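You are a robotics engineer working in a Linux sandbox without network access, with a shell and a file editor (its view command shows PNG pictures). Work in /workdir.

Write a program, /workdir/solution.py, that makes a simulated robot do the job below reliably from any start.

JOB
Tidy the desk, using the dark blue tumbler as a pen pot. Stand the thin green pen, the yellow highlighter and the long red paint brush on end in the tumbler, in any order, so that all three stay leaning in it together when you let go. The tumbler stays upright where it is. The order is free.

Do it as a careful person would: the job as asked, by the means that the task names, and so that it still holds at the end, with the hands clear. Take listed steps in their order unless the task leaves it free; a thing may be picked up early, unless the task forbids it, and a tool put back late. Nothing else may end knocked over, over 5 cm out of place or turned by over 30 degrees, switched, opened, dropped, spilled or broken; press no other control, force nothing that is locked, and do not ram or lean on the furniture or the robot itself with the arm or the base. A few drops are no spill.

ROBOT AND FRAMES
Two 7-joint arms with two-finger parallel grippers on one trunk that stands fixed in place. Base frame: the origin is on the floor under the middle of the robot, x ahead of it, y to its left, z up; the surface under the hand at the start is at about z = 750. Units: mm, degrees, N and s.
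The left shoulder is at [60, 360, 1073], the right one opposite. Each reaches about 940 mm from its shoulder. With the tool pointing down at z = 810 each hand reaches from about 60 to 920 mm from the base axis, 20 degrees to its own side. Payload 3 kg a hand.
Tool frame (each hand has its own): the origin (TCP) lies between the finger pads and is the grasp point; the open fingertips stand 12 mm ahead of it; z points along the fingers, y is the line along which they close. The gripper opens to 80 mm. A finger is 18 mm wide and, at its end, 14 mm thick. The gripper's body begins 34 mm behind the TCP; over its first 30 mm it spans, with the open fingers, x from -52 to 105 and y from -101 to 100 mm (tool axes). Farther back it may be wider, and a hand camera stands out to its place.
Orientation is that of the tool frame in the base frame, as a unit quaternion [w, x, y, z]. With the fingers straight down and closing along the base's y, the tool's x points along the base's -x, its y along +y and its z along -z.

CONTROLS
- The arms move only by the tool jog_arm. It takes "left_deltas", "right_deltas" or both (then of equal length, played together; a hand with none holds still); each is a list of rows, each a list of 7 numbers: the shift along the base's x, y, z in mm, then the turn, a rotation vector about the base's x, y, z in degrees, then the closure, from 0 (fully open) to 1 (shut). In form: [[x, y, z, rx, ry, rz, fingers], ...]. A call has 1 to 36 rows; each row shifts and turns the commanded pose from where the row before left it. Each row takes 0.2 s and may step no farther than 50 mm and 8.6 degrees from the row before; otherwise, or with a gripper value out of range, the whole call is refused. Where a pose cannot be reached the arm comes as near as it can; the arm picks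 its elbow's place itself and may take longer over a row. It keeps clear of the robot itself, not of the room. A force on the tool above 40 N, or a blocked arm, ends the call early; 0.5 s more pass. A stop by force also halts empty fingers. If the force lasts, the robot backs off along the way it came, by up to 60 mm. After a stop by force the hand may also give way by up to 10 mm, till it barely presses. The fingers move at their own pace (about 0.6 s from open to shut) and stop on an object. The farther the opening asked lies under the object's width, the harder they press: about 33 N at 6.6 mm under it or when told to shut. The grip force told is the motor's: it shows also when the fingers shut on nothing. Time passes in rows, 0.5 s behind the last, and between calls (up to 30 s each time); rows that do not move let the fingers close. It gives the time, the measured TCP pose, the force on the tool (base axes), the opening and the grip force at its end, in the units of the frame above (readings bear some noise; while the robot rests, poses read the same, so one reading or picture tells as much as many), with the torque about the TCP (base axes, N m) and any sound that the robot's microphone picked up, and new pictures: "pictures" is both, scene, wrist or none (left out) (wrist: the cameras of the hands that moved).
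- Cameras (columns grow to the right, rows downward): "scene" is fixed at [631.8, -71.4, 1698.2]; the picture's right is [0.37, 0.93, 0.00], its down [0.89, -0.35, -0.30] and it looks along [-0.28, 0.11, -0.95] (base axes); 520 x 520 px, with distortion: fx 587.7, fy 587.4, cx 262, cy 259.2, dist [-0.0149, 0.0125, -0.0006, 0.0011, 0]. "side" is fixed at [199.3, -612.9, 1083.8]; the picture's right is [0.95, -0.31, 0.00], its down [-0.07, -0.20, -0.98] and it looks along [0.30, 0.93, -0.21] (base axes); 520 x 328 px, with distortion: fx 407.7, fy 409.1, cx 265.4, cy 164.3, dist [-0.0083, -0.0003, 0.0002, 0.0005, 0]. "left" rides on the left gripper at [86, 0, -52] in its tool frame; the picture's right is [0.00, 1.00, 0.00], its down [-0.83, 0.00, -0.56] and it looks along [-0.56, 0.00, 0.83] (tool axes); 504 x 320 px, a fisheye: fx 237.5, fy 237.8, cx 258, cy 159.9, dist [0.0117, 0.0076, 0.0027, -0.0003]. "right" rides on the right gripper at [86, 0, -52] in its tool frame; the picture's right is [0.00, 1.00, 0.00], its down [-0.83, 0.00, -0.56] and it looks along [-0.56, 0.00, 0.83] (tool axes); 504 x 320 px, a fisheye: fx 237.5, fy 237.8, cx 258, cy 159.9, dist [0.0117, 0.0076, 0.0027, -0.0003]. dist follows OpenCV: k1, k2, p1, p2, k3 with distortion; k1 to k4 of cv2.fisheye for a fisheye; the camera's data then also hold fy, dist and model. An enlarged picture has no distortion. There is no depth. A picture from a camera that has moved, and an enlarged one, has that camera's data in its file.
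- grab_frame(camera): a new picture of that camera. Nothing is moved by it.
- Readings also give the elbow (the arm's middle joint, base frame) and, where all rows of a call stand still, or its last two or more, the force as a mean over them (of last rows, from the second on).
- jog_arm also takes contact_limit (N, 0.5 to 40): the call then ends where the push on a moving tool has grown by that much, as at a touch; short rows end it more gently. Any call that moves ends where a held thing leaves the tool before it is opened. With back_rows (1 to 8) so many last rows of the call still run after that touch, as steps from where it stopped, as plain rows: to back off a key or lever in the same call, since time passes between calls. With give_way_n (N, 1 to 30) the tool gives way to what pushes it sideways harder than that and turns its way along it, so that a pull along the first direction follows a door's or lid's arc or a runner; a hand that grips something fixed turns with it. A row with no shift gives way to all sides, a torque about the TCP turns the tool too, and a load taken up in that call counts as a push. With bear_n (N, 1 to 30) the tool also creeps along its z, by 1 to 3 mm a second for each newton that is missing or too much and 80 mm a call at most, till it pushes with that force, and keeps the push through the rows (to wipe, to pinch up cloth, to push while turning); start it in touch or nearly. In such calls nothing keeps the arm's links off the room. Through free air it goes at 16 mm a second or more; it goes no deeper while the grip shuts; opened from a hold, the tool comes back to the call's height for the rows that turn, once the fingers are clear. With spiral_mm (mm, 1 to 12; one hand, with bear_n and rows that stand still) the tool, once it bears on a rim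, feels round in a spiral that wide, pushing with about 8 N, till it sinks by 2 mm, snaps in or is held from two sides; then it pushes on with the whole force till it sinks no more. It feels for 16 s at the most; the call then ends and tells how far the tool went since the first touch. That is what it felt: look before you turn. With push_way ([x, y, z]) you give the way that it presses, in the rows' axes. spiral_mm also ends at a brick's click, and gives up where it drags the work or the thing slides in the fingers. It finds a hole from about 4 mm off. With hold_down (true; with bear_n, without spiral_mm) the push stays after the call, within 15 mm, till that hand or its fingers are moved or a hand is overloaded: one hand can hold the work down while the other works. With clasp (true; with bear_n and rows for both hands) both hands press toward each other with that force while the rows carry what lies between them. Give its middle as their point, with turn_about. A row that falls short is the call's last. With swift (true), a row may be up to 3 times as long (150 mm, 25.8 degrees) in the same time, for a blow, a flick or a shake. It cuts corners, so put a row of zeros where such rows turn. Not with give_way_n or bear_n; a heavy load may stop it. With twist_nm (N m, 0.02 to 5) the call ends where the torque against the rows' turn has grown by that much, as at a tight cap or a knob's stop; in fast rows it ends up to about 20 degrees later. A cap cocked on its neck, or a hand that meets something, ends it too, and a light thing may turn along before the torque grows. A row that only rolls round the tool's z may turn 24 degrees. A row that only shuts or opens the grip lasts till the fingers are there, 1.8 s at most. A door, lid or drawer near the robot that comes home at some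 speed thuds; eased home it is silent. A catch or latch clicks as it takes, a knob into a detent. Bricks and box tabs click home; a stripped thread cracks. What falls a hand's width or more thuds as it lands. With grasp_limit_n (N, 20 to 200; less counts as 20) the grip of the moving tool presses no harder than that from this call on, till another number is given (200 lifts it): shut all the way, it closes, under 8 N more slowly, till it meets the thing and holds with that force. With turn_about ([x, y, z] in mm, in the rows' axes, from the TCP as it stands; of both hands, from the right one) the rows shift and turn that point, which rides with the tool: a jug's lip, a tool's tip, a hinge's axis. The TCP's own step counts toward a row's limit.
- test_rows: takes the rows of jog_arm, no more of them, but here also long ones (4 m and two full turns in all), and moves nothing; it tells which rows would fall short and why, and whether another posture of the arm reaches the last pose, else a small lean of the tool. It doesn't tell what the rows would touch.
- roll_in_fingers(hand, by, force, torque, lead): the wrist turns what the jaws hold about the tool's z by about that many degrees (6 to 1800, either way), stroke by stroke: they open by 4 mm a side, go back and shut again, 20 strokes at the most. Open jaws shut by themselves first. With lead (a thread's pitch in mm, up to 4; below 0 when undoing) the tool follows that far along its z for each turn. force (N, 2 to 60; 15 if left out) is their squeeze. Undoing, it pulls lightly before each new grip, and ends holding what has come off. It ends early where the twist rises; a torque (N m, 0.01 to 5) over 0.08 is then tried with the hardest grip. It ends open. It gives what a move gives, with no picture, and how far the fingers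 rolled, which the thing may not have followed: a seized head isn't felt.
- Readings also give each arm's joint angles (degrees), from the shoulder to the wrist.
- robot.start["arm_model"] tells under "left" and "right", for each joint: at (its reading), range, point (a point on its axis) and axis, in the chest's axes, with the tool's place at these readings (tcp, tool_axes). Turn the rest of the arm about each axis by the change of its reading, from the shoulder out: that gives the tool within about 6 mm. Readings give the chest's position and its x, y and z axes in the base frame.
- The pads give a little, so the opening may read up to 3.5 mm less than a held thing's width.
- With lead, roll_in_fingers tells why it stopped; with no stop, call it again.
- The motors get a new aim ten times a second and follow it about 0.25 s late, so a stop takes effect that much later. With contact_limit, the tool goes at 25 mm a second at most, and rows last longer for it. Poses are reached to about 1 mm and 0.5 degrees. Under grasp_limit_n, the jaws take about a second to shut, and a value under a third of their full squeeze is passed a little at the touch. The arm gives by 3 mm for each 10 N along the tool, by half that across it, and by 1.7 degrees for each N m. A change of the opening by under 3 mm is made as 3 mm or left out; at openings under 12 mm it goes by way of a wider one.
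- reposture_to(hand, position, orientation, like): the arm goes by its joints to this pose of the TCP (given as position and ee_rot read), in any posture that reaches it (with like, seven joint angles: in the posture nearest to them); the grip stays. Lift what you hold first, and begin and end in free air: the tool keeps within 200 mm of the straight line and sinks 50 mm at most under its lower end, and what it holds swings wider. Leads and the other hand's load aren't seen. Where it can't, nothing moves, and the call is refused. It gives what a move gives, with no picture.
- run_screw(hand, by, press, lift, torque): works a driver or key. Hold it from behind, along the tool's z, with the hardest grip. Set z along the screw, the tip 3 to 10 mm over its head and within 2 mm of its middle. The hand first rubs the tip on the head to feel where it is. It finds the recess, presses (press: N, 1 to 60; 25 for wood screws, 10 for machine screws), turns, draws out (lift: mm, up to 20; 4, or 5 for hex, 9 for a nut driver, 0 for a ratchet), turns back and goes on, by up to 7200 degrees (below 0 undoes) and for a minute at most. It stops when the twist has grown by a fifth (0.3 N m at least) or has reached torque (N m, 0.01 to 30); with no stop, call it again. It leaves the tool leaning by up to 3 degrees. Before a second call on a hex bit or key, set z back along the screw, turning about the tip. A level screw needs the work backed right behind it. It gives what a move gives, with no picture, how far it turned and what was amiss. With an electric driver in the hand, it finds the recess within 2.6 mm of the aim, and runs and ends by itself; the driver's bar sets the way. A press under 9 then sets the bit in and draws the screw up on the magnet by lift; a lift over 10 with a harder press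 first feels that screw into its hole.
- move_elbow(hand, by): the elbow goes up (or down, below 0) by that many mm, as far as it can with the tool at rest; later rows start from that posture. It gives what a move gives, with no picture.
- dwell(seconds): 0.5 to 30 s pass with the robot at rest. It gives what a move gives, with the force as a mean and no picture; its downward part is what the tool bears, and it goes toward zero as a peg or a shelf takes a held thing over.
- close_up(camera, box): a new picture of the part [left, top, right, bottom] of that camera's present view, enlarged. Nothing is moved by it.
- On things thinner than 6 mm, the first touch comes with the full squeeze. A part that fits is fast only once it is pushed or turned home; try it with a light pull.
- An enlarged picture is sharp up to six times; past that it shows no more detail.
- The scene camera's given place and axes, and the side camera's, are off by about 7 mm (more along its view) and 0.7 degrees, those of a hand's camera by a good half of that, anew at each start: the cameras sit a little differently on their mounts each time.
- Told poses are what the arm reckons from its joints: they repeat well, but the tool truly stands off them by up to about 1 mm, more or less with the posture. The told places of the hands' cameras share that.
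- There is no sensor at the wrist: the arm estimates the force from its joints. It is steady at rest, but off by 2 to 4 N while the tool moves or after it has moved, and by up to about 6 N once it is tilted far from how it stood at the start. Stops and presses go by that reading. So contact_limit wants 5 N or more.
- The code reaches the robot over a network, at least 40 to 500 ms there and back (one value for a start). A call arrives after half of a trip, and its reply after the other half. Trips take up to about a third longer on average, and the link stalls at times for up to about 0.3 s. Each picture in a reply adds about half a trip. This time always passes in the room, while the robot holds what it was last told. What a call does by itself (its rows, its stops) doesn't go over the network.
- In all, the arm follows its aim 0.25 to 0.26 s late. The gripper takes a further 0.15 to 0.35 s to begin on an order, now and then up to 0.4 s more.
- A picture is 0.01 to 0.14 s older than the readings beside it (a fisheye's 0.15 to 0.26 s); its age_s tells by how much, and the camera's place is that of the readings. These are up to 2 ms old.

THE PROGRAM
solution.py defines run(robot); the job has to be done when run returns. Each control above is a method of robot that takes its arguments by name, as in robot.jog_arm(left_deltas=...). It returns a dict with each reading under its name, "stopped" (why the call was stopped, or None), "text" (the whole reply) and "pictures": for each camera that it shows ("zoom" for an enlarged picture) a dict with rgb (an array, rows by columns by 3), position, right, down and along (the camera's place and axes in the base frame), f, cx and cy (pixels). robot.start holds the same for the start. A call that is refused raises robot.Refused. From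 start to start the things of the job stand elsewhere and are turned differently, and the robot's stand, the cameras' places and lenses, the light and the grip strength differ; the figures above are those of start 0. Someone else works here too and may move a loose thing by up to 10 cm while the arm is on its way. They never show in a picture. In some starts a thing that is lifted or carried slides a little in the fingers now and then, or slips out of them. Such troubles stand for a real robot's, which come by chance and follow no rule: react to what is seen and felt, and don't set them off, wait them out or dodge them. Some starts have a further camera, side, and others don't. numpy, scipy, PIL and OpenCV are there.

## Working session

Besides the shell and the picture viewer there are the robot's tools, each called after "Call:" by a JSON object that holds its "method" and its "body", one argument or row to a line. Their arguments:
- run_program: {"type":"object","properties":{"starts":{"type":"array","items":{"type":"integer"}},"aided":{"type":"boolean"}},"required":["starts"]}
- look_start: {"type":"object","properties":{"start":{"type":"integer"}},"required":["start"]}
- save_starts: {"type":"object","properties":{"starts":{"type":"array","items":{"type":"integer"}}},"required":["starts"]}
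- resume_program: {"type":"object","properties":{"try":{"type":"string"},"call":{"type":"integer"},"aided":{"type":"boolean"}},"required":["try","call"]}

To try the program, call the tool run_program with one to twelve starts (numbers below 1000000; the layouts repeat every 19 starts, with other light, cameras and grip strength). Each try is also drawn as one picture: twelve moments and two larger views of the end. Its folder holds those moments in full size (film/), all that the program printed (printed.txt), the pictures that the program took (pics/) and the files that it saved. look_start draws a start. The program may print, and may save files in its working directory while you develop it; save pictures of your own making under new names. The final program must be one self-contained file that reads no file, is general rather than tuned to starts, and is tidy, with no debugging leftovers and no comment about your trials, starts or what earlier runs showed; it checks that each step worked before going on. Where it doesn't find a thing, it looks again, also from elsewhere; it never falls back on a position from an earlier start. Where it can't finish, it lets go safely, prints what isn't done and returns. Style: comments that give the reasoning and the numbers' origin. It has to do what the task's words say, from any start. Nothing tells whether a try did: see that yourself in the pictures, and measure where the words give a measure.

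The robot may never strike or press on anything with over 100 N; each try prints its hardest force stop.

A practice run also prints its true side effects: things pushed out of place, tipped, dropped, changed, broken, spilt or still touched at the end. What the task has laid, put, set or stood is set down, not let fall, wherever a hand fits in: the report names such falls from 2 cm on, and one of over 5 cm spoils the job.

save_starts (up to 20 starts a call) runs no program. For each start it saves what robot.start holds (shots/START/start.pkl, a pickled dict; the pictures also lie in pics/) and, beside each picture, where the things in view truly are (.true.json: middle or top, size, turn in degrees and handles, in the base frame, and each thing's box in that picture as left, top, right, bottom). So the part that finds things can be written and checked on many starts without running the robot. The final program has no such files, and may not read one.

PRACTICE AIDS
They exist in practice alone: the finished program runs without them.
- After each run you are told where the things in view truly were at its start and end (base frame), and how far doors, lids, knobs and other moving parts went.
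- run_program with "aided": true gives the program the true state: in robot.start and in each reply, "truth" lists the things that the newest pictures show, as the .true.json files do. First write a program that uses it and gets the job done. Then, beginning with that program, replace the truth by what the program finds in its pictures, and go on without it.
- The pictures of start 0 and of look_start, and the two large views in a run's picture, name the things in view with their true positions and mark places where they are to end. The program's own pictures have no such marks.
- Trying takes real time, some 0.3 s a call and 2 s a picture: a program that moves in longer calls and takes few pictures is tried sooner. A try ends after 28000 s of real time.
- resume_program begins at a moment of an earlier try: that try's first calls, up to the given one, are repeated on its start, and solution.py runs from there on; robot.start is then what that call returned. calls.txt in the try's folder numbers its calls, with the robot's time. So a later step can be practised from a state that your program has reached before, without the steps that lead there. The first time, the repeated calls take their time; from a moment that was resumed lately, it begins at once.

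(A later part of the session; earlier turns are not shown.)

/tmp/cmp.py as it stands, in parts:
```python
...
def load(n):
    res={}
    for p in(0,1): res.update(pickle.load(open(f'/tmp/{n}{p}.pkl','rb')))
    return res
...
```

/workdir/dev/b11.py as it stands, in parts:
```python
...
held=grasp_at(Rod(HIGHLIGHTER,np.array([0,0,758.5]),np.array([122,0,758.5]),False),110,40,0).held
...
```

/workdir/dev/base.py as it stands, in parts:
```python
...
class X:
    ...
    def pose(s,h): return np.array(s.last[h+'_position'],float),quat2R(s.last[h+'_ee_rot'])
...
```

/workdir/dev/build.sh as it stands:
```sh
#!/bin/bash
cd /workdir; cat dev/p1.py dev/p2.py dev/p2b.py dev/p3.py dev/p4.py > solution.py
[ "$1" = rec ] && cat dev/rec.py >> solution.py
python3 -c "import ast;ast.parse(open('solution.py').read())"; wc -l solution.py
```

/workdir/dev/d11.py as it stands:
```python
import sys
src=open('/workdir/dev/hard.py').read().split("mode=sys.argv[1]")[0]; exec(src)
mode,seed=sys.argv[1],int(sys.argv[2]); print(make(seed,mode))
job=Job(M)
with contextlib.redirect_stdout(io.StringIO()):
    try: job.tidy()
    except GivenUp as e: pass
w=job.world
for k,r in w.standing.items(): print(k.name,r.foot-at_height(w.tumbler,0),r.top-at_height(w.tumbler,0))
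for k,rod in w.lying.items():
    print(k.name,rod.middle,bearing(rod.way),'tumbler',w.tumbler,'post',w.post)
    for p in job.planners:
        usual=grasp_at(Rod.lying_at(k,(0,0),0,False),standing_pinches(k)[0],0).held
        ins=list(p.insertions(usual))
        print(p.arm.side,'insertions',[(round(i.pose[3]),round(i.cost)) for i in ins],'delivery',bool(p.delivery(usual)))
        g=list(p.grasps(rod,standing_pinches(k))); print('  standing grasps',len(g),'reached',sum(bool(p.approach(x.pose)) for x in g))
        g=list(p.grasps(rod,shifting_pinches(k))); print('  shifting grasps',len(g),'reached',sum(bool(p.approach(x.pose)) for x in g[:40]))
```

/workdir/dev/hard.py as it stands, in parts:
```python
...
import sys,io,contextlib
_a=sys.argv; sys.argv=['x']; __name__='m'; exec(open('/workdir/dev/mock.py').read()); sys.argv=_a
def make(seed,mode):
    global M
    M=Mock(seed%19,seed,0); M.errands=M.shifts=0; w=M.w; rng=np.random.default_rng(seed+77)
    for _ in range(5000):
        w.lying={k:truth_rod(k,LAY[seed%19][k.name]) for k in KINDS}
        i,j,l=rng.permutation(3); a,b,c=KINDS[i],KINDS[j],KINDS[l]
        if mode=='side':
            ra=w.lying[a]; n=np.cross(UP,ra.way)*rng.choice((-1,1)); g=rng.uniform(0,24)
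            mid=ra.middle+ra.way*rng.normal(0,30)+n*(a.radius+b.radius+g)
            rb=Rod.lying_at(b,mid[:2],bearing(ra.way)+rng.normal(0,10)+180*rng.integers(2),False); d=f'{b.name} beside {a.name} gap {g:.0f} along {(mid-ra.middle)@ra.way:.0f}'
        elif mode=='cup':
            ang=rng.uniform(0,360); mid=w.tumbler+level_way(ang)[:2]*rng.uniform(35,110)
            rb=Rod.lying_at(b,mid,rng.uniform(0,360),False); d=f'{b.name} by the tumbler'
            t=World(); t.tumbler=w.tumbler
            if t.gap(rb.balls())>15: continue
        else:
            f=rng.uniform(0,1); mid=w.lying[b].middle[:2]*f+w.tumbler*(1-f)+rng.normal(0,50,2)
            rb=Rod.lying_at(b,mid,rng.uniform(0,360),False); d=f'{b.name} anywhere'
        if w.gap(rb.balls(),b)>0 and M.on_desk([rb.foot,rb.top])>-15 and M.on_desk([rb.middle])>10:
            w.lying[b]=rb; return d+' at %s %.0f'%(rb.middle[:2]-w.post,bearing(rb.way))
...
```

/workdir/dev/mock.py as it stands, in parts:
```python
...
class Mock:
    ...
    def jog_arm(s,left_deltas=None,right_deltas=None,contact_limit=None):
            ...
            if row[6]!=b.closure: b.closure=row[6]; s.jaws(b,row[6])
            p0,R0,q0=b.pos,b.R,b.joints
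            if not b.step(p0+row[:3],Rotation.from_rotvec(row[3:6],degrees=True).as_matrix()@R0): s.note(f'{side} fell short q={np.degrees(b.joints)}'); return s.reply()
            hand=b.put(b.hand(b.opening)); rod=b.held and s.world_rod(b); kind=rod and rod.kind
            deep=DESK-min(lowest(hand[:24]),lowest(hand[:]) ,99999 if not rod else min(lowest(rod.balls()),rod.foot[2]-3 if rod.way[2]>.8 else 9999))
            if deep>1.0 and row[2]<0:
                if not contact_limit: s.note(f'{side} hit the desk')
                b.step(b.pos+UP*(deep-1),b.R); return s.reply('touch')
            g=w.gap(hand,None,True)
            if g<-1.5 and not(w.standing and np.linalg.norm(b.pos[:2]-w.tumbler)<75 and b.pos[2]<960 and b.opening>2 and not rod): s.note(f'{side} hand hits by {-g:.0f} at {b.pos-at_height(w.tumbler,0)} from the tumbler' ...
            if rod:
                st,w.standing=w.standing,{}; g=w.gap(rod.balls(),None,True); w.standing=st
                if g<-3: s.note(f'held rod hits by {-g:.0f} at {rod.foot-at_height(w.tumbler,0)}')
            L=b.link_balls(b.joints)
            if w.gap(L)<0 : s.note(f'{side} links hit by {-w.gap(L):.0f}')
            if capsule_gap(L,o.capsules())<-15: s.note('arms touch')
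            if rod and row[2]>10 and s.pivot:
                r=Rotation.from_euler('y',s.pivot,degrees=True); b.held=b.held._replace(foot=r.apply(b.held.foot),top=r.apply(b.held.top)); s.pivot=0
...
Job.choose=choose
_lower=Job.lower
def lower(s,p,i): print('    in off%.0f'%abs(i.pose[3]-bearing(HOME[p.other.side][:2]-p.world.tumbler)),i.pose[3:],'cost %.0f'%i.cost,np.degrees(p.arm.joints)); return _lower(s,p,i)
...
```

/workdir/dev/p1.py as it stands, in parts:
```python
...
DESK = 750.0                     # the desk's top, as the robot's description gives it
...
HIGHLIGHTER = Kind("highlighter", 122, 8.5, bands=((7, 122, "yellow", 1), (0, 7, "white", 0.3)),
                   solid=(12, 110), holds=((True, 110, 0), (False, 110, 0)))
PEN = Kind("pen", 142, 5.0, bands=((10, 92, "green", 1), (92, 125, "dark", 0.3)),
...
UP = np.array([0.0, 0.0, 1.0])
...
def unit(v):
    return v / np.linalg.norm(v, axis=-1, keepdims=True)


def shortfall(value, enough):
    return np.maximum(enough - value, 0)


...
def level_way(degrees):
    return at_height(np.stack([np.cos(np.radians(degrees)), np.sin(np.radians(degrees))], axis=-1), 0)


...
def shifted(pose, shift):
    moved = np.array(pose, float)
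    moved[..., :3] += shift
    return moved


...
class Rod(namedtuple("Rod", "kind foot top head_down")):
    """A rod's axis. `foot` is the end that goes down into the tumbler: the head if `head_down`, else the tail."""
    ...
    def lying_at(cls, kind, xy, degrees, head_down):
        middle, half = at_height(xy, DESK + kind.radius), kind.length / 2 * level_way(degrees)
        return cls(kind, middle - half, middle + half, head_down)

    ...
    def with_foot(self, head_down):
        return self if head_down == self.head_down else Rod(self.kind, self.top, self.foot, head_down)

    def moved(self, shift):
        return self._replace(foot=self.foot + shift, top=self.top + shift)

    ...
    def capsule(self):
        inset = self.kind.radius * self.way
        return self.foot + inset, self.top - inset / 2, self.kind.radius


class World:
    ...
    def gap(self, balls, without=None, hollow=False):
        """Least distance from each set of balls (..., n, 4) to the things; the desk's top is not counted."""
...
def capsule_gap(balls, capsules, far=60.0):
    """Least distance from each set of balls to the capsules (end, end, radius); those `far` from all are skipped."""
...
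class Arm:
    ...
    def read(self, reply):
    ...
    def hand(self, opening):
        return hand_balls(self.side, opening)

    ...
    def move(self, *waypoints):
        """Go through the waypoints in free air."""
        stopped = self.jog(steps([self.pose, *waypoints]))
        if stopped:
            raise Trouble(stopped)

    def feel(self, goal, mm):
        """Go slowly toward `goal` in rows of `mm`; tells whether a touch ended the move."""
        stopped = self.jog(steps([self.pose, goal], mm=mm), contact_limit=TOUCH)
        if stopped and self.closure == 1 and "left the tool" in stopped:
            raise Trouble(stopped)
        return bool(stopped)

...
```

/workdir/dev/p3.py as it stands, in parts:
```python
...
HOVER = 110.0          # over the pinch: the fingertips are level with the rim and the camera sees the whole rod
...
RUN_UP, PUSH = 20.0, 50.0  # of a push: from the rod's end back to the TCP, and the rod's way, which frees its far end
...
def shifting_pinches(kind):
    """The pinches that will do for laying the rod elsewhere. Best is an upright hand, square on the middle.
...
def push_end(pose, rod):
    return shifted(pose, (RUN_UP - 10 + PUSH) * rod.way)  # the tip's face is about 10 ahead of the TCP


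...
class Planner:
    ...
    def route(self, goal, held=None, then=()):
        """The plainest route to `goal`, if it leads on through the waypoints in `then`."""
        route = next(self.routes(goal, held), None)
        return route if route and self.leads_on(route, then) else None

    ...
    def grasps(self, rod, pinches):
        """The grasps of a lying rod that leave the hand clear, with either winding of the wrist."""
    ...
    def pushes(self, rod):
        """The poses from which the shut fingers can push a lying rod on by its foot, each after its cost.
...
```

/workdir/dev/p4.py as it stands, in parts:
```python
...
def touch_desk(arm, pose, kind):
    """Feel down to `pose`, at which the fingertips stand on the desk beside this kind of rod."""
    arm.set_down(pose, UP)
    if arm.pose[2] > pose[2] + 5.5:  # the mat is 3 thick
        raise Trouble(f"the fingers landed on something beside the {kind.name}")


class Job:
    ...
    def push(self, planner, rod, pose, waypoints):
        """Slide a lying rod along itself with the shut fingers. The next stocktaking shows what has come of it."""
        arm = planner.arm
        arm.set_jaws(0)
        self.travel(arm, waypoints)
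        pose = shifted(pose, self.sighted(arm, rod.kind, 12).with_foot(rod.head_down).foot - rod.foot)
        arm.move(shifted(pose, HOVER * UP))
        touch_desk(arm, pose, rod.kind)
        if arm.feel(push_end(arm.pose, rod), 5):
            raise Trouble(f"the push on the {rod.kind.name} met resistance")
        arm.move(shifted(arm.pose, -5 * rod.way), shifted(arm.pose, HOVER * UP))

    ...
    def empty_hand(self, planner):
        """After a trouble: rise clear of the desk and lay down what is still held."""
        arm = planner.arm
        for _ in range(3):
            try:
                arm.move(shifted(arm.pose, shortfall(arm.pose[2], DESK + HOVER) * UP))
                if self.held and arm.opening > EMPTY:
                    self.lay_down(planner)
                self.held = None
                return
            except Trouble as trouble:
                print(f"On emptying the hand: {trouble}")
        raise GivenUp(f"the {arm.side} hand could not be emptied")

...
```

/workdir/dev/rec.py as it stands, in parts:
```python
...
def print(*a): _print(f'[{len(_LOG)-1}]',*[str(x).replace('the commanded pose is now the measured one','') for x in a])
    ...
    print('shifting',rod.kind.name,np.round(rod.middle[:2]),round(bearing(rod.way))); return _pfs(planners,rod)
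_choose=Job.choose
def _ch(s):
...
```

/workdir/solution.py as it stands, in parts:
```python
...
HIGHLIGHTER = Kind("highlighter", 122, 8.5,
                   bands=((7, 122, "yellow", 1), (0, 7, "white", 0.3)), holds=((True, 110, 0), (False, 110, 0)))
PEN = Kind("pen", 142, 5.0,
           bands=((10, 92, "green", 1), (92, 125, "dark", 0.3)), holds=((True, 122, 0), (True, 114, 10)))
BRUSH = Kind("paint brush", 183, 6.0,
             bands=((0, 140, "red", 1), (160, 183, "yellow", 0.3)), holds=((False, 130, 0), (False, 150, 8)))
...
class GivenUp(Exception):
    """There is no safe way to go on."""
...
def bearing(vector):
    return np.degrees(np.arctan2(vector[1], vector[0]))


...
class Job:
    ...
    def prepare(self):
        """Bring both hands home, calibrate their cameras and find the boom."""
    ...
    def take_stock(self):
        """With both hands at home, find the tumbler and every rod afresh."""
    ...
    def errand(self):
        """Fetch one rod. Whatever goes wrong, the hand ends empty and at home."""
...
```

```bash
cd /workdir; python3 - <<'EOF'
p=open('dev/p4.py').read()
p=p.replace("shortfall(arm.pose[2], DESK + HOVER) * UP","shortfall(arm.pose[2], DESK + 12 + HOVER) * UP")
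open('dev/p4.py','w').write(p)
p=open('dev/mock.py').read()
a=p.index('_choose=Job.choose'); b=p.index('_lower=Job.lower')
p=p[:a]+'''_pick,_push,_lay=Job.pick,Job.push,Job.lay_down
def pick(s,p,g,w):
    M.errands+=1; print('  > pick',g.held.kind.name,p.arm.side,g.pose,np.array(g.pinch[:5],float),'cost %.0f'%g.cost,len(w)); return _pick(s,p,g,w)
def push(s,p,rod,pose,w):
    M.errands+=1; M.shifts+=100; print('  > PUSH',rod.kind.name,p.arm.side,pose,rod.head_down); return _push(s,p,rod,pose,w)
def lay(s,p): M.shifts+=1; print('    SHIFT'); return _lay(s,p)
Job.pick,Job.push,Job.lay_down=pick,push,lay
'''+p[b:]
p=p.replace('''            g=w.gap(hand,None,True)
''','''            if b.closure==1 and not rod and b.pos[2]<DESK+20 and np.abs(row[:2]).max()>1:
                for k in w.lying:
                    for _ in range(12):
                        if capsule_gap(hand[:36],[w.lying[k].capsule()])<0: w.lying[k]=w.lying[k].moved(unit(row[:3]*(1,1,0)))
            g=w.gap(hand,None,True)
''')
open('dev/mock.py','w').write(p)
p=open('dev/rec.py').read()
p=p[:p.index('_choose=Job.choose')]+'''_pick,_push,_lay=Job.pick,Job.push,Job.lay_down
def _pi(s,p,g,w): print('  > pick',g.held.kind.name,p.arm.side,np.round(g.pose).tolist(),np.round(np.array(g.pinch,float)).tolist()); return _pick(s,p,g,w)
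def _pu(s,p,rod,pose,w): print('  > PUSH',rod.kind.name,p.arm.side,np.round(pose).tolist(),rod.head_down); return _push(s,p,rod,pose,w)
Job.pick,Job.push=_pi,_pu
'''
open('dev/rec.py','w').write(p)
EOF
export OMP_NUM_THREADS=1
(timeout 570 python3 dev/hard.py side 0,1,5,6,11,14,16,28,21,22,27 > /tmp/side1.txt 2>&1 &) ; timeout 560 python3 dev/hard.py cup 8,17,1,4,12,14 > /tmp/side2.txt 2>&1;  timeout 250 python3 dev/hard.py side 30:36 >> /tmp/side2.txt 2>&1; cat /tmp/side1.txt /tmp/side2.txt
```

```text
RESULT 0 OK   highlighter beside paint brush gap 6 along -48 at [-326.  366.] -173 | errands 4 shifts 1 cpu 28 [] [] 
RESULT 1 OK   paint brush beside highlighter gap 12 along -33 at [-337.  261.] 118 | errands 4 shifts 1 cpu 52 [] [] 
RESULT 5 OK   paint brush beside pen gap 7 along 26 at [-241.  424.] 8 | errands 5 shifts 101 cpu 34 [] [] 
RESULT 6 OK   pen beside highlighter gap 15 along 12 at [-61. 236.] -63 | errands 4 shifts 1 cpu 26 [] [] 
RESULT 11 OK   paint brush beside pen gap 17 along 13 at [-123.  456.] -170 | errands 4 shifts 1 cpu 32 [] [] 
RESULT 14 OK   highlighter beside pen gap 20 along -15 at [-217.  195.] 14 | errands 4 shifts 1 cpu 25 [] [] 
RESULT 16 FAIL paint brush beside highlighter gap 20 along -16 at [-114.  121.] 1 | errands 1 shifts 0 cpu 34 ['highlighter', 'paint brush'] [] 
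RESULT 28 OK   highlighter beside pen gap 2 along -2 at [-276.  303.] 51 | errands 7 shifts 103 cpu 50 [] [] 
RESULT 21 OK   paint brush beside pen gap 7 along 8 at [-329.  235.] 101 | errands 4 shifts 1 cpu 38 [] [] 
RESULT 8 FAIL highlighter by the tumbler at [  5. 200.] 111 | errands 2 shifts 0 cpu 24 ['highlighter'] [] 
RESULT 17 FAIL highlighter by the tumbler at [-12. 117.] -13 | errands 2 shifts 0 cpu 25 ['highlighter'] ['!! left hand hits by 2 at [ -76.  286. 1156.] from the tumbler', '!! right hand hits by 2 at [ -36.  -21. 1051.] from the tumbler'] 
RESULT 1 OK   pen by the tumbler at [-64. 336.] -103 | errands 4 shifts 1 cpu 42 [] [] 
RESULT 4 OK   highlighter by the tumbler at [-197.  266.] 35 | errands 3 shifts 0 cpu 12 [] [] 
RESULT 12 OK   pen by the tumbler at [-57. 204.] -122 | errands 3 shifts 0 cpu 27 [] [] 
RESULT 14 OK   paint brush by the tumbler at [-77. 299.] 107 | errands 3 shifts 0 cpu 22 [] [] 
RESULT 30 OK   highlighter beside paint brush gap 24 along -13 at [-266.  375.] -98 | errands 3 shifts 0 cpu 26 [] [] 
RESULT 31 OK   pen beside highlighter gap 3 along -36 at [-207.  361.] 106 | errands 3 shifts 0 cpu 20 [] [] 
RESULT 32 OK   pen beside paint brush gap 18 along -38 at [-288.  468.] 7 | errands 4 shifts 1 cpu 45 [] ['!! left hand hits by 9 at [  97.  233. 1108.] from the tumbler'] 
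RESULT 33 OK   paint brush beside pen gap 17 along -1 at [-202.  192.] 175 | errands 3 shifts 0 cpu 30 [] [] 
RESULT 34 OK   highlighter beside pen gap 12 along -20 at [-178.  296.] 21 | errands 6 shifts 102 cpu 40 [] [] 
RESULT 35 FAIL pen beside highlighter gap 23 along -25 at [-105.  121.] -19 | errands 2 shifts 0 cpu 19 ['pen'] [] 
```

```bash
cd /workdir; export OMP_NUM_THREADS=1; cat >> dev/d11.py <<'EOF'
        for hd in (False,True):
            g=list(p.pushes(rod.with_foot(hd))); print('  pushes',hd,len(g),'reached',sum(bool(p.route(shifted(x[1],HOVER*UP),then=[x[1]])) for x in g[:10]))
        g=list(p.grasps(rod,shifting_pinches(k))); print('   ',[(np.round(x.pose[3]),x.pinch.tilt,round(x.pinch.reach),x.pinch.skew) for x in g[:12]])
EOF
(python3 dev/d11.py side 35 > /tmp/a.txt 2>&1 ) & python3 dev/d11.py side 16 > /tmp/b.txt 2>&1; wait; cat /tmp/a.txt /tmp/b.txt | cut -c1-400
```

```text
pen beside highlighter gap 23 along -25 at [-105.  121.] -19
highlighter [ -5. -12. 753.] [ 10.  30. 868.]
paint brush [-23. -10. 753.] [ 50.  27. 918.]
pen [545. -96. 755.] -18.37639119897463 tumbler [517. -31.] post [ 648. -215.]
left insertions [(-72, 39), (-60, 30), (-48, 33), (-36, 35), (-24, 40), (-12, 41), (0, 44)] delivery True
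  standing grasps 0 reached 0
  shifting grasps 0 reached 0
  pushes False 0 reached 0
  pushes True 0 reached 0
    []
right insertions [(0, 44), (12, 39), (24, 36), (36, 28), (48, 20), (60, 19), (72, 23), (84, 35), (96, 53), (108, 59), (120, 53), (132, 52)] delivery True
  standing grasps 0 reached 0
  shifting grasps 0 reached 0
  pushes False 0 reached 0
  pushes True 0 reached 0
    []
paint brush beside highlighter gap 20 along -16 at [-114.  121.] 1
pen [ -0.  12. 753.] [ 15. -38. 885.]
highlighter [ 514. -126.  758.] 170.46807386642064 tumbler [517. -30.] post [ 649. -215.]
left insertions [(-84, 43), (-72, 40), (-60, 40), (-48, 35), (-36, 39), (-24, 48)] delivery True
  standing grasps 0 reached 0
  shifting grasps 0 reached 0
  pushes False 0 reached 0
  pushes True 0 reached 0
    []
right insertions [(12, 54)] delivery True
  standing grasps 0 reached 0
  shifting grasps 0 reached 0
  pushes False 0 reached 0
  pushes True 0 reached 0
    []
paint brush [535. -96. 756.] 1.3100579870741293 tumbler [517. -30.] post [ 649. -215.]
left insertions [(-144, 28), (-132, 36), (-120, 44), (-108, 44), (-96, 30), (-84, 16), (-72, 10), (-60, 10), (-48, 11), (-36, 13), (-24, 16), (-12, 19), (0, 23)] delivery True
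  standing grasps 0 reached 0
  shifting grasps 0 reached 0
  pushes False 0 reached 0
  pushes True 2 reached 0
    []
right insertions [(0, 23), (12, 20), (24, 16), (36, 14), (48, 9), (60, 9), (72, 11), (84, 22), (96, 36), (108, 42), (120, 34), (132, 25), (144, 22)] delivery True
  standing grasps 0 reached 0
  shifting grasps 0 reached 0
  pushes False 0 reached 0
  pushes True 0 reached 0
    []
```

```bash
cd /workdir; export OMP_NUM_THREADS=1; (python3 dev/hard.py any 100:140 > /tmp/any1.txt 2>&1 &) ; dev/build.sh rec; cat > dev/force2.py <<'EOF'
def tidy(s):
    s.prepare(); s.take_stock()
    for kind,hd,turn in [(PEN,True,0),(PEN,False,90),(BRUSH,True,180),(BRUSH,False,0),(HIGHLIGHTER,True,90),(HIGHLIGHTER,False,180)]:
        if kind not in s.world.lying: print('lost',kind.name); continue
        def ch():
            rod=s.world.lying[kind].with_foot(hd)
            opts=[(c+0.1*abs((p[3]-bearing(rod.way)-turn+180)%360-180),p,pl) for pl in s.planners for c,p in pl.pushes(rod)]
            side=lambda p: abs((p[:3]-rod.foot)@np.cross(UP,rod.way))
            for _,pose,pl in sorted(opts,key=lambda o:o[0]-1.5*side(o[1])):
                route=pl.route(shifted(pose,HOVER*UP),then=[pose,push_end(pose,rod)])
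                if route: print('aside',round(side(pose)),'turn',round((pose[3]-bearing(rod.way))%360)); return kind,pl,[lambda: s.push(pl,rod,pose,route.waypoints)]
            raise GivenUp('no way')
        s.choose=ch; before=s.world.lying[kind]
        try: s.errand()
        except GivenUp as e: print('skip',kind.name,hd,e); continue
        s.take_stock(); r=s.world.lying.get(kind)
        if r: print('    moved along %.0f across %.0f turned %.0f'%((r.middle-before.middle)@before.with_foot(hd).way,(r.middle-before.middle)@np.cross(UP,before.way),(bearing(r.way)-bearing(before.way)+180)%360-180))
Job.tidy=tidy
EOF
cat dev/force2.py >> solution.py
```

```text
1684 solution.py
```

Call:
{"method": "run_program", "body": {
  "starts": [9504,9510]
}}

```text
start 9504: the program ran to its end; ended at 215 s after 124 calls; force stops 0; side effects: none; picture: runs/031_start9504/film.png
truly, at the start (base frame, mm): pen middle [352.0, -6.0, 755.0], turned -121.0 degrees; travel tumbler middle [523.0, 51.0, 808.0], turned 140.0 degrees; highlighter middle [537.0, -72.0, 758.0], turned 145.0 degrees; paint brush middle [372.0, 130.0, 756.0], turned 0.0 degrees; lower boom arm middle [650.0, -206.0, 1029.0], turned to -0.0 degrees (shut -25.0, open 20.0); upper boom arm middle [648.0, 82.0, 1251.0], turned to -0.0 degrees (shut -20.0, open 45.0); microphone middle [650.0, 497.0, 1174.0], turned to -0.0 degrees (shut -35.0, open 35.0); boom swivel middle [650.0, -215.0, 806.0], turned to -0.0 degrees (shut -20.0, open 75.0); knotted sock middle [649.0, -211.0, 780.0]; mouse wheel middle [495.0, 416.0, 784.0], turned to 0.0 degrees (shut 0.0, open 360.0); studio speaker middle [888.0, 45.0, 930.0], turned -115.0 degrees; knotted sock middle [563.0, -227.0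, 696.0]
truly, at the end (base frame, mm): pen middle [377.0, 36.0, 755.0], turned -121.0 degrees; travel tumbler middle [523.0, 51.0, 808.0], turned 140.0 degrees; highlighter middle [579.0, -102.0, 759.0], turned 145.0 degrees; paint brush middle [418.0, 130.0, 756.0], turned 0.0 degrees; lower boom arm middle [650.0, -206.0, 1029.0], turned to -0.0 degrees (shut -25.0, open 20.0); microphone middle [650.0, 497.0, 1174.0], turned to -0.0 degrees (shut -35.0, open 35.0); mouse wheel middle [495.0, 416.0, 784.0], turned to 0.0 degrees (shut 0.0, open 360.0); computer mouse middle [465.0, 412.0, 773.0], turned -82.0 degrees; black keyboard mute key middle [450.0, 572.0, 774.0], slid to -0.0 (shut 0.0, open 4.0); black keyboard number pad enter key middle [469.0, 572.0, 774.0], slid to -0.0 (shut 0.0, open 4.0); black keyboard calc key middle [488.0, 573.0, 774.0], slid to -0.0 (shut 0.0, open 4.0); boom swivel middle [650.0, -215.0, 806.0], turned to -0.0 degrees (shut -20.0, open 75.0); black keyboard number pad dot key middle [450.0, 591.0, 774.0], slid to -0.0 (shut 0.0, open 4.0); black keyboard plus key middle [507.0, 573.0, 774.0], slid to -0.0 (shut 0.0, open 4.0); black keyboard number pad three key middle [469.0, 591.0, 774.0], slid to -0.0 (shut 0.0, open 4.0); black keyboard number pad minus key middle [526.0, 574.0, 774.0], slid to -0.0 (shut 0.0, open 4.0)
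truly, parts that move: lower boom arm turns from -25 (shut) to 20 (open) degrees: -0 at the start, -0 to -0 on the way, -0 at the end; upper boom arm turns from -20 (shut) to 45 (open) degrees: -0 at the start, -0 to -0 on the way, -0 at the end; microphone turns from -35 (shut) to 35 (open) degrees: -0 at the start, -0 to -0 on the way, -0 at the end; boom swivel turns from -20 (shut) to 75 (open) degrees: -0 at the start, -0 to -0 on the way, -0 at the end; mouse wheel turns from 0 (shut) to 360 (open) degrees: 0 at the start, 0 to 0 on the way, 0 at the end; black keyboard mute key slides from 0 (shut) to 4 (open) mm: -0 at the start, -0 to -0 on the way, -0 at the end; black keyboard number pad enter key slides from 0 (shut) to 4 (open) mm: -0 at the start, -0 to -0 on the way, -0 at the end; black keyboard calc key slides from 0 (shut) to 4 (open) mm: -0 at the start, -0 to -0 on the way, -0 at the end
[47] aside 11 turn 0
[47]   > PUSH pen left [296.0, -79.0, 762.0, 59.0, 0.0, 0.0] True
[73]     moved along 47 across 0 turned -0
[73] skip pen False no way
[73] skip paint brush True no way
[74] aside 11 turn 0
[74]   > PUSH paint brush right [258.0, 117.0, 762.0, 0.0, 0.0, 0.0] False
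[97]     moved along 47 across -1 turned -1
[98] aside 6 turn 90
[98]   > PUSH highlighter left [464.0, -31.0, 762.0, 55.0, 0.0, 0.0] True
[124]     moved along 50 across -1 turned 1
[124] skip highlighter False no way
[124] Not done; not seen standing in the tumbler: highlighter, pen, paint brush
cpu 25.3

start 9510: the program ran to its end; ended at 242 s after 143 calls; force stops 0; side effects: none; picture: runs/031_start9510/film.png
truly, at the start (base frame, mm): pen middle [426.0, 40.0, 755.0], turned 15.0 degrees; travel tumbler middle [559.0, 23.0, 808.0], turned -73.0 degrees; highlighter middle [421.0, -67.0, 758.0], turned -152.0 degrees; paint brush middle [472.0, 170.0, 756.0], turned 8.0 degrees; lower boom arm middle [700.0, -206.0, 1029.0], turned to -0.0 degrees (shut -25.0, open 20.0); upper boom arm middle [698.0, 82.0, 1251.0], turned to -0.0 degrees (shut -20.0, open 45.0); microphone middle [700.0, 497.0, 1174.0], turned to -0.0 degrees (shut -35.0, open 35.0); boom swivel middle [700.0, -215.0, 806.0], turned to -0.0 degrees (shut -20.0, open 75.0); knotted sock middle [699.0, -211.0, 780.0]; mouse wheel middle [545.0, 416.0, 784.0], turned to 0.0 degrees (shut 0.0, open 360.0); computer mouse middle [515.0, 412.0, 773.0], turned -82.0 degrees; knotted sock middle [613.0, -227.0, 696.0]
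truly, at the end (base frame, mm): pen middle [478.0, 54.0, 755.0], turned 15.0 degrees; travel tumbler middle [559.0, 23.0, 808.0], turned -73.0 degrees; highlighter middle [421.0, -67.0, 758.0], turned -152.0 degrees; paint brush middle [471.0, 168.0, 756.0], turned 9.0 degrees; lower boom arm middle [700.0, -206.0, 1029.0], turned to -0.0 degrees (shut -25.0, open 20.0); microphone middle [700.0, 497.0, 1174.0], turned to -0.0 degrees (shut -35.0, open 35.0); mouse wheel middle [545.0, 416.0, 784.0], turned to 0.0 degrees (shut 0.0, open 360.0); computer mouse middle [515.0, 412.0, 773.0], turned -82.0 degrees; black keyboard mute key middle [500.0, 572.0, 774.0], slid to -0.0 (shut 0.0, open 4.0); black keyboard number pad enter key middle [519.0, 572.0, 774.0], slid to -0.0 (shut 0.0, open 4.0); black keyboard number pad dot key middle [499.0, 591.0, 774.0], slid to -0.0 (shut 0.0, open 4.0); black keyboard calc key middle [538.0, 573.0, 774.0], slid to -0.0 (shut 0.0, open 4.0); black keyboard number pad three key middle [518.0, 591.0, 774.0], slid to -0.0 (shut 0.0, open 4.0); black keyboard plus key middle [557.0, 573.0, 774.0], slid to -0.0 (shut 0.0, open 4.0); black keyboard number pad zero key middle [499.0, 610.0, 774.0], slid to -0.0 (shut 0.0, open 4.0); black keyboard number pad six key middle [537.0, 592.0, 774.0], slid to -0.0 (shut 0.0, open 4.0)
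truly, parts that move: lower boom arm turns from -25 (shut) to 20 (open) degrees: -0 at the start, -0 to -0 on the way, -0 at the end; upper boom arm turns from -20 (shut) to 45 (open) degrees: -0 at the start, -0 to -0 on the way, -0 at the end; microphone turns from -35 (shut) to 35 (open) degrees: -0 at the start, -0 to -0 on the way, -0 at the end; boom swivel turns from -20 (shut) to 75 (open) degrees: -0 at the start, -0 to -0 on the way, -0 at the end; mouse wheel turns from 0 (shut) to 360 (open) degrees: 0 at the start, 0 to 0 on the way, 0 at the end; black keyboard mute key slides from 0 (shut) to 4 (open) mm: -0 at the start, -0 to -0 on the way, -0 at the end; black keyboard number pad enter key slides from 0 (shut) to 4 (open) mm: -0 at the start, -0 to -0 on the way, -0 at the end; black keyboard number pad dot key slides from 0 (shut) to 4 (open) mm: -0 at the start, -0 to -0 on the way, -0 at the end
[46] skip pen True no way
[47] aside 6 turn 90
[47]   > PUSH pen left [339.0, 9.0, 762.0, 106.0, 0.0, 0.0] False
[73]     moved along 53 across -2 turned -0
[74] aside 11 turn 180
[74]   > PUSH paint brush left [580.0, 194.0, 762.0, 8.0, 0.0, 0.0] True
[96]     moved along 50 across 0 turned 1
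[97] aside 11 turn 0
[97]   > PUSH paint brush right [310.0, 153.0, 762.0, 9.0, 0.0, 0.0] False
[121]     moved along 48 across -3 turned -0
[122] aside 6 turn 90
[122]   > PUSH highlighter right [351.0, -112.0, 762.0, 118.0, 0.0, 0.0] True
[130] Fetching the highlighter: the push on the highlighter met resistance
[143]     moved along -0 across 0 turned 0
[143] skip highlighter False no way
[143] Not done; not seen standing in the tumbler: highlighter, pen, paint brush
cpu 29.6
```

```bash
cd /workdir; python3 - <<'EOF'
import pickle
for d,rng in(('runs/031_start9510',range(124,133)),('runs/031_start9510',range(102,110))):
    L=pickle.load(open(d+'/log.pkl','rb'))
    for i in rng:
        n,k,r=L[i]
        if n=='jog_arm': print(i,k.get('contact_limit'),r['right_position'],r['right_force'],(r['stopped'] or '')[:80])
    print()
EOF
cat /tmp/any1.txt
```

```text
124 None [351.2, -111.1, 872.2] [0.1, -0.8, 0.4] 
127 None [349.3, -111.7, 872.4] [0.1, -0.5, 1.2] 
128 7.0 [349.1, -111.8, 770.8] [0.0, -0.6, 2.3] 
129 7.0 [348.8, -111.9, 756.7] [-0.5, 0.1, 1.5] 
130 7.0 [349.9, -111.5, 756.9] [-0.1, 0.1, 1.6] stopped in row 2 (right hand): the force on the tool changed by as much as was a
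131 None [349.4, -111.2, 872.0] [-0.5, -0.5, -0.1] 

104 None [309.7, 155.5, 871.6] [-0.4, -1.5, 0.8] 
105 7.0 [309.7, 155.1, 770.9] [-2.2, 0.5, 1.2] 
106 7.0 [309.3, 155.3, 762.3] [-0.8, -1.2, 0.9] stopped in row 15 (right hand): the force on the tool changed by as much as was 
107 None [309.4, 155.3, 763.2] [-0.2, -0.8, 0.5] 
108 7.0 [369.1, 164.8, 763.1] [-0.2, 0.7, 0.7] 
109 None [368.9, 164.5, 872.7] [0.0, 0.4, -0.2] 

RESULT 100 OK   pen anywhere at [-224.  388.] -65 | errands 4 shifts 1 cpu 26 [] [] 
RESULT 101 OK   pen anywhere at [-335.  288.] 85 | errands 4 shifts 1 cpu 27 [] [] 
RESULT 102 OK   highlighter anywhere at [-194.  118.] -96 | errands 3 shifts 0 cpu 15 [] [] 
RESULT 103 OK   paint brush anywhere at [-120.  321.] 117 | errands 3 shifts 0 cpu 31 [] [] 
RESULT 104 OK   pen anywhere at [-286.  217.] -41 | errands 4 shifts 1 cpu 35 [] [] 
RESULT 105 OK   paint brush anywhere at [-191.  286.] -9 | errands 4 shifts 1 cpu 27 [] [] 
RESULT 106 OK   highlighter anywhere at [-130.   54.] -164 | errands 3 shifts 0 cpu 18 [] [] 
RESULT 107 OK   pen anywhere at [-214.  211.] -71 | errands 3 shifts 0 cpu 32 [] [] 
RESULT 108 OK   paint brush anywhere at [-200.  392.] 116 | errands 5 shifts 2 cpu 80 [] ['!! left hand hits by 9 at [  97.  233. 1108.] from the tumbler'] 
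```

```bash
cd /workdir; python3 - <<'EOF'
p=open('dev/p4.py').read()
old='''        touch_desk(arm, pose, rod.kind)
        if arm.feel(push_end'''
new='''        touch_desk(arm, pose, rod.kind)
        arm.move(shifted(arm.pose, shortfall(arm.pose[2], pose[2] + 2) * UP))  # they may be down beside the desk's edge
        if arm.feel(push_end'''
assert old in p; open('dev/p4.py','w').write(p.replace(old,new))
EOF
awk 'length>120{print FILENAME": "FNR}' dev/p[1-4]*.py; dev/build.sh; export OMP_NUM_THREADS=1; python3 dev/mock.py 0 0:19 > /tmp/reg0.txt 2>&1; grep -E "RESULT|!!|Trace" /tmp/reg0.txt
```

```text
1636 solution.py
RESULT 0 OK errands 3 shifts 0 bad 0 calls 189 tests 56 cpu 18
RESULT 1 OK errands 3 shifts 0 bad 0 calls 186 tests 59 cpu 24
RESULT 2 OK errands 3 shifts 0 bad 0 calls 190 tests 67 cpu 18
RESULT 3 OK errands 4 shifts 1 bad 0 calls 220 tests 49 cpu 42
RESULT 4 OK errands 4 shifts 1 bad 0 calls 221 tests 55 cpu 31
RESULT 5 OK errands 4 shifts 1 bad 0 calls 222 tests 95 cpu 34
RESULT 6 OK errands 4 shifts 1 bad 0 calls 223 tests 55 cpu 30
RESULT 7 OK errands 3 shifts 0 bad 0 calls 185 tests 42 cpu 17
RESULT 8 OK errands 3 shifts 0 bad 0 calls 185 tests 64 cpu 25
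RESULT 9 OK errands 5 shifts 2 bad 0 calls 255 tests 82 cpu 48
RESULT 10 OK errands 3 shifts 0 bad 0 calls 185 tests 47 cpu 23
RESULT 11 OK errands 3 shifts 0 bad 0 calls 185 tests 58 cpu 22
RESULT 12 OK errands 3 shifts 0 bad 0 calls 187 tests 56 cpu 33
!! left hand hits by 9 at [  97.  233. 1108.] from the tumbler
RESULT 13 OK errands 3 shifts 0 bad 1 calls 184 tests 59 cpu 17
RESULT 14 OK errands 3 shifts 0 bad 0 calls 187 tests 55 cpu 26
RESULT 15 OK errands 4 shifts 1 bad 0 calls 219 tests 81 cpu 48
RESULT 16 OK errands 3 shifts 0 bad 0 calls 187 tests 90 cpu 18
!! left hand hits by 2 at [ -76.  286. 1156.] from the tumbler
RESULT 17 OK errands 4 shifts 1 bad 1 calls 221 tests 68 cpu 47
RESULT 18 OK errands 4 shifts 1 bad 0 calls 225 tests 83 cpu 43
```

```bash
cd /workdir; export OMP_NUM_THREADS=1; timeout 575 python3 dev/mock.py 2 300:312 > /tmp/reg2.txt 2>&1; grep -E "RESULT|!!|Trace" /tmp/reg2.txt; cut -c1-170 /tmp/any1.txt | tail -n +10
```

```text
RESULT 300 OK errands 5 shifts 1 bad 0 calls 238 tests 83 cpu 46
RESULT 301 OK errands 6 shifts 0 bad 0 calls 275 tests 125 cpu 82
!! left hand hits by 2 at [ -35.  301. 1156.] from the tumbler
RESULT 302 OK errands 8 shifts 2 bad 1 calls 338 tests 169 cpu 70
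RESULT 303 OK errands 6 shifts 1 bad 0 calls 281 tests 67 cpu 50
RESULT 304 OK errands 7 shifts 1 bad 0 calls 307 tests 79 cpu 48
RESULT 305 OK errands 4 shifts 0 bad 0 calls 205 tests 74 cpu 26
RESULT 306 OK errands 6 shifts 0 bad 0 calls 272 tests 68 cpu 42
RESULT 307 OK errands 8 shifts 2 bad 0 calls 341 tests 112 cpu 64
RESULT 308 OK errands 8 shifts 3 bad 0 calls 347 tests 135 cpu 75
RESULT 309 OK errands 8 shifts 2 bad 0 calls 335 tests 127 cpu 61
RESULT 109 OK   pen anywhere at [-129.  218.] -16 | errands 4 shifts 1 cpu 38 [] [] 
RESULT 110 OK   paint brush anywhere at [-175.  377.] -53 | errands 4 shifts 1 cpu 28 [] [] 
RESULT 111 OK   highlighter anywhere at [-59. 194.] 156 | errands 4 shifts 1 cpu 38 [] [] 
RESULT 112 FAIL highlighter anywhere at [ -3. 126.] 51 | errands 2 shifts 0 cpu 28 ['highlighter'] ['!! left hand hits by 2 at [ -76.  286. 1156.] from the tumbler'] 
RESULT 113 FAIL highlighter anywhere at [-148.  214.] -179 | errands 3 shifts 1 cpu 48 ['highlighter'] [] 
RESULT 114 OK   pen anywhere at [-189.  126.] -147 | errands 4 shifts 1 cpu 25 [] [] 
RESULT 115 OK   paint brush anywhere at [-199.  325.] -13 | errands 4 shifts 1 cpu 35 [] [] 
RESULT 116 OK   paint brush anywhere at [-112.  102.] -172 | errands 3 shifts 0 cpu 21 [] [] 
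RESULT 117 OK   pen anywhere at [-271.  152.] 168 | errands 5 shifts 2 cpu 46 [] [] 
RESULT 118 OK   paint brush anywhere at [-222.  345.] 1 | errands 6 shifts 3 cpu 58 [] [] 
RESULT 119 OK   paint brush anywhere at [-196.  303.] 161 | errands 3 shifts 0 cpu 21 [] [] 
RESULT 120 OK   pen anywhere at [-258.  138.] 116 | errands 4 shifts 1 cpu 29 [] [] 
RESULT 121 OK   paint brush anywhere at [-223.  369.] -23 | errands 4 shifts 1 cpu 32 [] [] 
RESULT 122 OK   pen anywhere at [-161.  243.] -14 | errands 3 shifts 0 cpu 26 [] [] 
RESULT 123 OK   paint brush anywhere at [-223.  405.] -154 | errands 4 shifts 1 cpu 27 [] [] 
RESULT 124 OK   pen anywhere at [-316.  208.] -114 | errands 4 shifts 1 cpu 33 [] [] 
RESULT 125 OK   paint brush anywhere at [-233.  251.] 108 | errands 3 shifts 0 cpu 21 [] [] 
RESULT 126 OK   highlighter anywhere at [-204.  203.] 67 | errands 3 shifts 0 cpu 18 [] [] 
RESULT 127 OK   pen anywhere at [-165.  260.] 4 | errands 5 shifts 2 cpu 101 [] ['!! left hand hits by 9 at [  97.  233. 1108.] from the tumbler'] 
RESULT 128 OK   pen anywhere at [-200.  226.] 158 | errands 4 shifts 1 cpu 36 [] [] 
RESULT 129 OK   pen anywhere at [-162.  255.] 38 | errands 3 shifts 0 cpu 18 [] [] 
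RESULT 130 OK   pen anywhere at [-209.  327.] 176 | errands 5 shifts 2 cpu 53 [] [] 
RESULT 131 OK   pen anywhere at [-218.  240.] -26 | errands 3 shifts 0 cpu 27 [] ['!! left hand hits by 2 at [ -76.  286. 1156.] from the tumbler'] 
RESULT 132 OK   paint brush anywhere at [-318.  259.] -83 | errands 4 shifts 1 cpu 58 [] [] 
RESULT 133 OK   pen anywhere at [-191.  226.] 6 | errands 4 shifts 1 cpu 31 [] [] 
RESULT 134 OK   highlighter anywhere at [-327.  294.] -116 | errands 3 shifts 0 cpu 26 [] [] 
RESULT 135 OK   paint brush anywhere at [-240.  395.] -65 | errands 4 shifts 0 cpu 42 [] [] 
RESULT 136 OK   pen anywhere at [-260.  157.] 143 | errands 5 shifts 2 cpu 93 [] [] 
RESULT 137 OK   highlighter anywhere at [-84. 288.] -76 | errands 4 shifts 1 cpu 21 [] [] 
RESULT 138 OK   highlighter anywhere at [-133.  192.] 83 | errands 4 shifts 1 cpu 33 [] [] 
RESULT 139 OK   paint brush anywhere at [-157.  437.] -119 | errands 5 shifts 2 cpu 51 [] [] 
```

```bash
cd /workdir; export OMP_NUM_THREADS=1; (python3 dev/d11.py any 113 > /tmp/a.txt 2>&1 ) & python3 dev/hard.py any 113 v > /tmp/b.txt 2>&1; wait; cut -c1-500 /tmp/a.txt; grep -v CARRY /tmp/b.txt
```

```text
highlighter anywhere at [-148.  214.] -179
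pen [ -7.  16. 753.] [ 20. -32. 884.]
paint brush [-14. -14. 753.] [ 32.  45. 921.]
highlighter [502.  -1. 758.] -179.07001061097733 tumbler [498.  43.] post [ 652. -215.]
left insertions [(0, 70)] delivery True
  standing grasps 0 reached 0
  shifting grasps 0 reached 0
  pushes False 0 reached 0
  pushes True 0 reached 0
    []
right insertions [(0, 70)] delivery True
  standing grasps 0 reached 0
  shifting grasps 0 reached 0
  pushes False 0 reached 0
  pushes True 0 reached 0
    []
  > pick pen left [ 514.  -96.  762. -219.    0.    0.] [ 0. 70.  0.  0. 16.] cost 0 2
    SHIFT
  > pick pen left [453. 226. 765.  33.   0.  40.] [  1. 122.  40.   0.  16.] cost 0 1
    in off44 [-60.   0. -37.] cost 0 [  4.  -4.  35. 139.  58.  17. -73.]
  > pick paint brush right [360. -86. 765. -94.   0.  40.] [  0. 130.  40.   0.  16.] cost 0 1
    in off68 [ 36.  -3. -41.] cost 18 [-69.  -9. 111. 137.  -9.  -0.  18.]
Stopped: what is left on the desk is out of reach or hemmed in
Not done; not seen standing in the tumbler: highlighter
RESULT 113 FAIL highlighter anywhere at [-148.  214.] -179 | errands 3 shifts 1 cpu 50 ['highlighter'] [] 
```

```bash
cd /workdir; sed -i 's/solid=(12, 110)/solid=(8, 114)/' dev/p1.py; export OMP_NUM_THREADS=1; cat >> dev/hard.py <<'EOF'
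EOF
python3 - <<'EOF'
p=open('/workdir/dev/hard.py').read()
p=p.replace("        elif mode=='cup':","""        elif mode=='tan':
            ang=rng.uniform(0,360); al=rng.normal(0,12); mid=w.tumbler+level_way(ang)[:2]*(b.radius+31.5)+level_way(ang+90)[:2]*al
            rb=Rod.lying_at(b,mid,ang+90+180*rng.integers(2),False); d=f'{b.name} tangent at {ang:.0f} along {al:.0f}'
        elif mode=='cup':""")
open('/workdir/dev/hard.py','w').write(p)
EOF
(timeout 570 python3 dev/hard.py tan 0:12 > /tmp/a.txt 2>&1 ) & (python3 dev/hard.py any 113; timeout 500 python3 dev/hard.py tan 12:22) > /tmp/b.txt 2>&1; wait; cut -c1-200 /tmp/a.txt /tmp/b.txt
```

```text
RESULT 0 FAIL highlighter tangent at 198 along 32 at [-90. 162.] 108 | errands 2 shifts 0 cpu 26 ['highlighter'] [] 
RESULT 1 FAIL highlighter tangent at 332 along 10 at [-56. 369.] 62 | errands 2 shifts 0 cpu 37 ['highlighter'] [] 
RESULT 2 FAIL highlighter tangent at 45 along -22 at [-94. 174.] 135 | errands 2 shifts 0 cpu 38 ['highlighter'] [] 
RESULT 3 OK   highlighter tangent at 105 along 11 at [-200.  269.] 15 | errands 5 shifts 2 cpu 63 [] [] 
RESULT 4 FAIL highlighter tangent at 76 along -9 at [-109.  304.] 166 | errands 3 shifts 1 cpu 31 ['highlighter'] [] 
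RESULT 5 OK   highlighter tangent at 325 along -22 at [-100.  348.] -125 | errands 5 shifts 2 cpu 38 [] [] 
RESULT 6 OK   highlighter tangent at 134 along -8 at [-249.  330.] -136 | errands 4 shifts 1 cpu 30 [] [] 
RESULT 7 FAIL highlighter tangent at 234 along 8 at [-121.  363.] 144 | errands 2 shifts 0 cpu 24 ['highlighter'] [] 
RESULT 8 OK   highlighter tangent at 285 along -17 at [-50. 170.] 15 | errands 4 shifts 1 cpu 35 [] [] 
RESULT 9 OK   highlighter tangent at 310 along -13 at [-101.  298.] 40 | errands 6 shifts 3 cpu 54 [] [] 
RESULT 10 FAIL highlighter tangent at 108 along -10 at [-144.  280.] 18 | errands 3 shifts 1 cpu 32 ['highlighter'] [] 
RESULT 11 OK   highlighter tangent at 76 along 23 at [-152.  246.] -14 | errands 4 shifts 1 cpu 38 [] [] 
RESULT 113 FAIL highlighter anywhere at [-148.  214.] -179 | errands 3 shifts 1 cpu 56 ['highlighter'] [] 
RESULT 12 OK   highlighter tangent at 107 along 10 at [-138.  153.] -163 | errands 4 shifts 1 cpu 29 [] [] 
RESULT 13 OK   highlighter tangent at 239 along 8 at [-248.  314.] -31 | errands 4 shifts 1 cpu 51 [] ['!! left hand hits by 9 at [  97.  233. 1108.] from the tumbler'] 
RESULT 14 OK   highlighter tangent at 295 along -6 at [-97. 225.] -155 | errands 5 shifts 2 cpu 40 [] [] 
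RESULT 15 FAIL highlighter tangent at 261 along 5 at [-112.  365.] -9 | errands 3 shifts 1 cpu 41 ['highlighter'] [] 
RESULT 16 FAIL highlighter tangent at 196 along 14 at [-169.  162.] -74 | errands 2 shifts 0 cpu 32 ['highlighter'] [] 
RESULT 17 FAIL highlighter tangent at 314 along -3 at [ -8. 143.] -136 | errands 2 shifts 0 cpu 31 ['highlighter'] ['!! left hand hits by 2 at [ -76.  286. 1156.] from the tumbler', '!! right hand hit
RESULT 18 FAIL highlighter tangent at 200 along 2 at [-189.  242.] 110 | errands 3 shifts 1 cpu 42 ['highlighter'] [] 
RESULT 19 FAIL highlighter tangent at 33 along 12 at [-35. 237.] -57 | errands 2 shifts 0 cpu 25 ['highlighter'] [] 
RESULT 20 FAIL highlighter tangent at 156 along -5 at [-130.  400.] 66 | errands 2 shifts 0 cpu 30 ['highlighter'] [] 
RESULT 21 OK   highlighter tangent at 101 along 7 at [-152.  199.] -169 | errands 4 shifts 1 cpu 29 [] [] 
```

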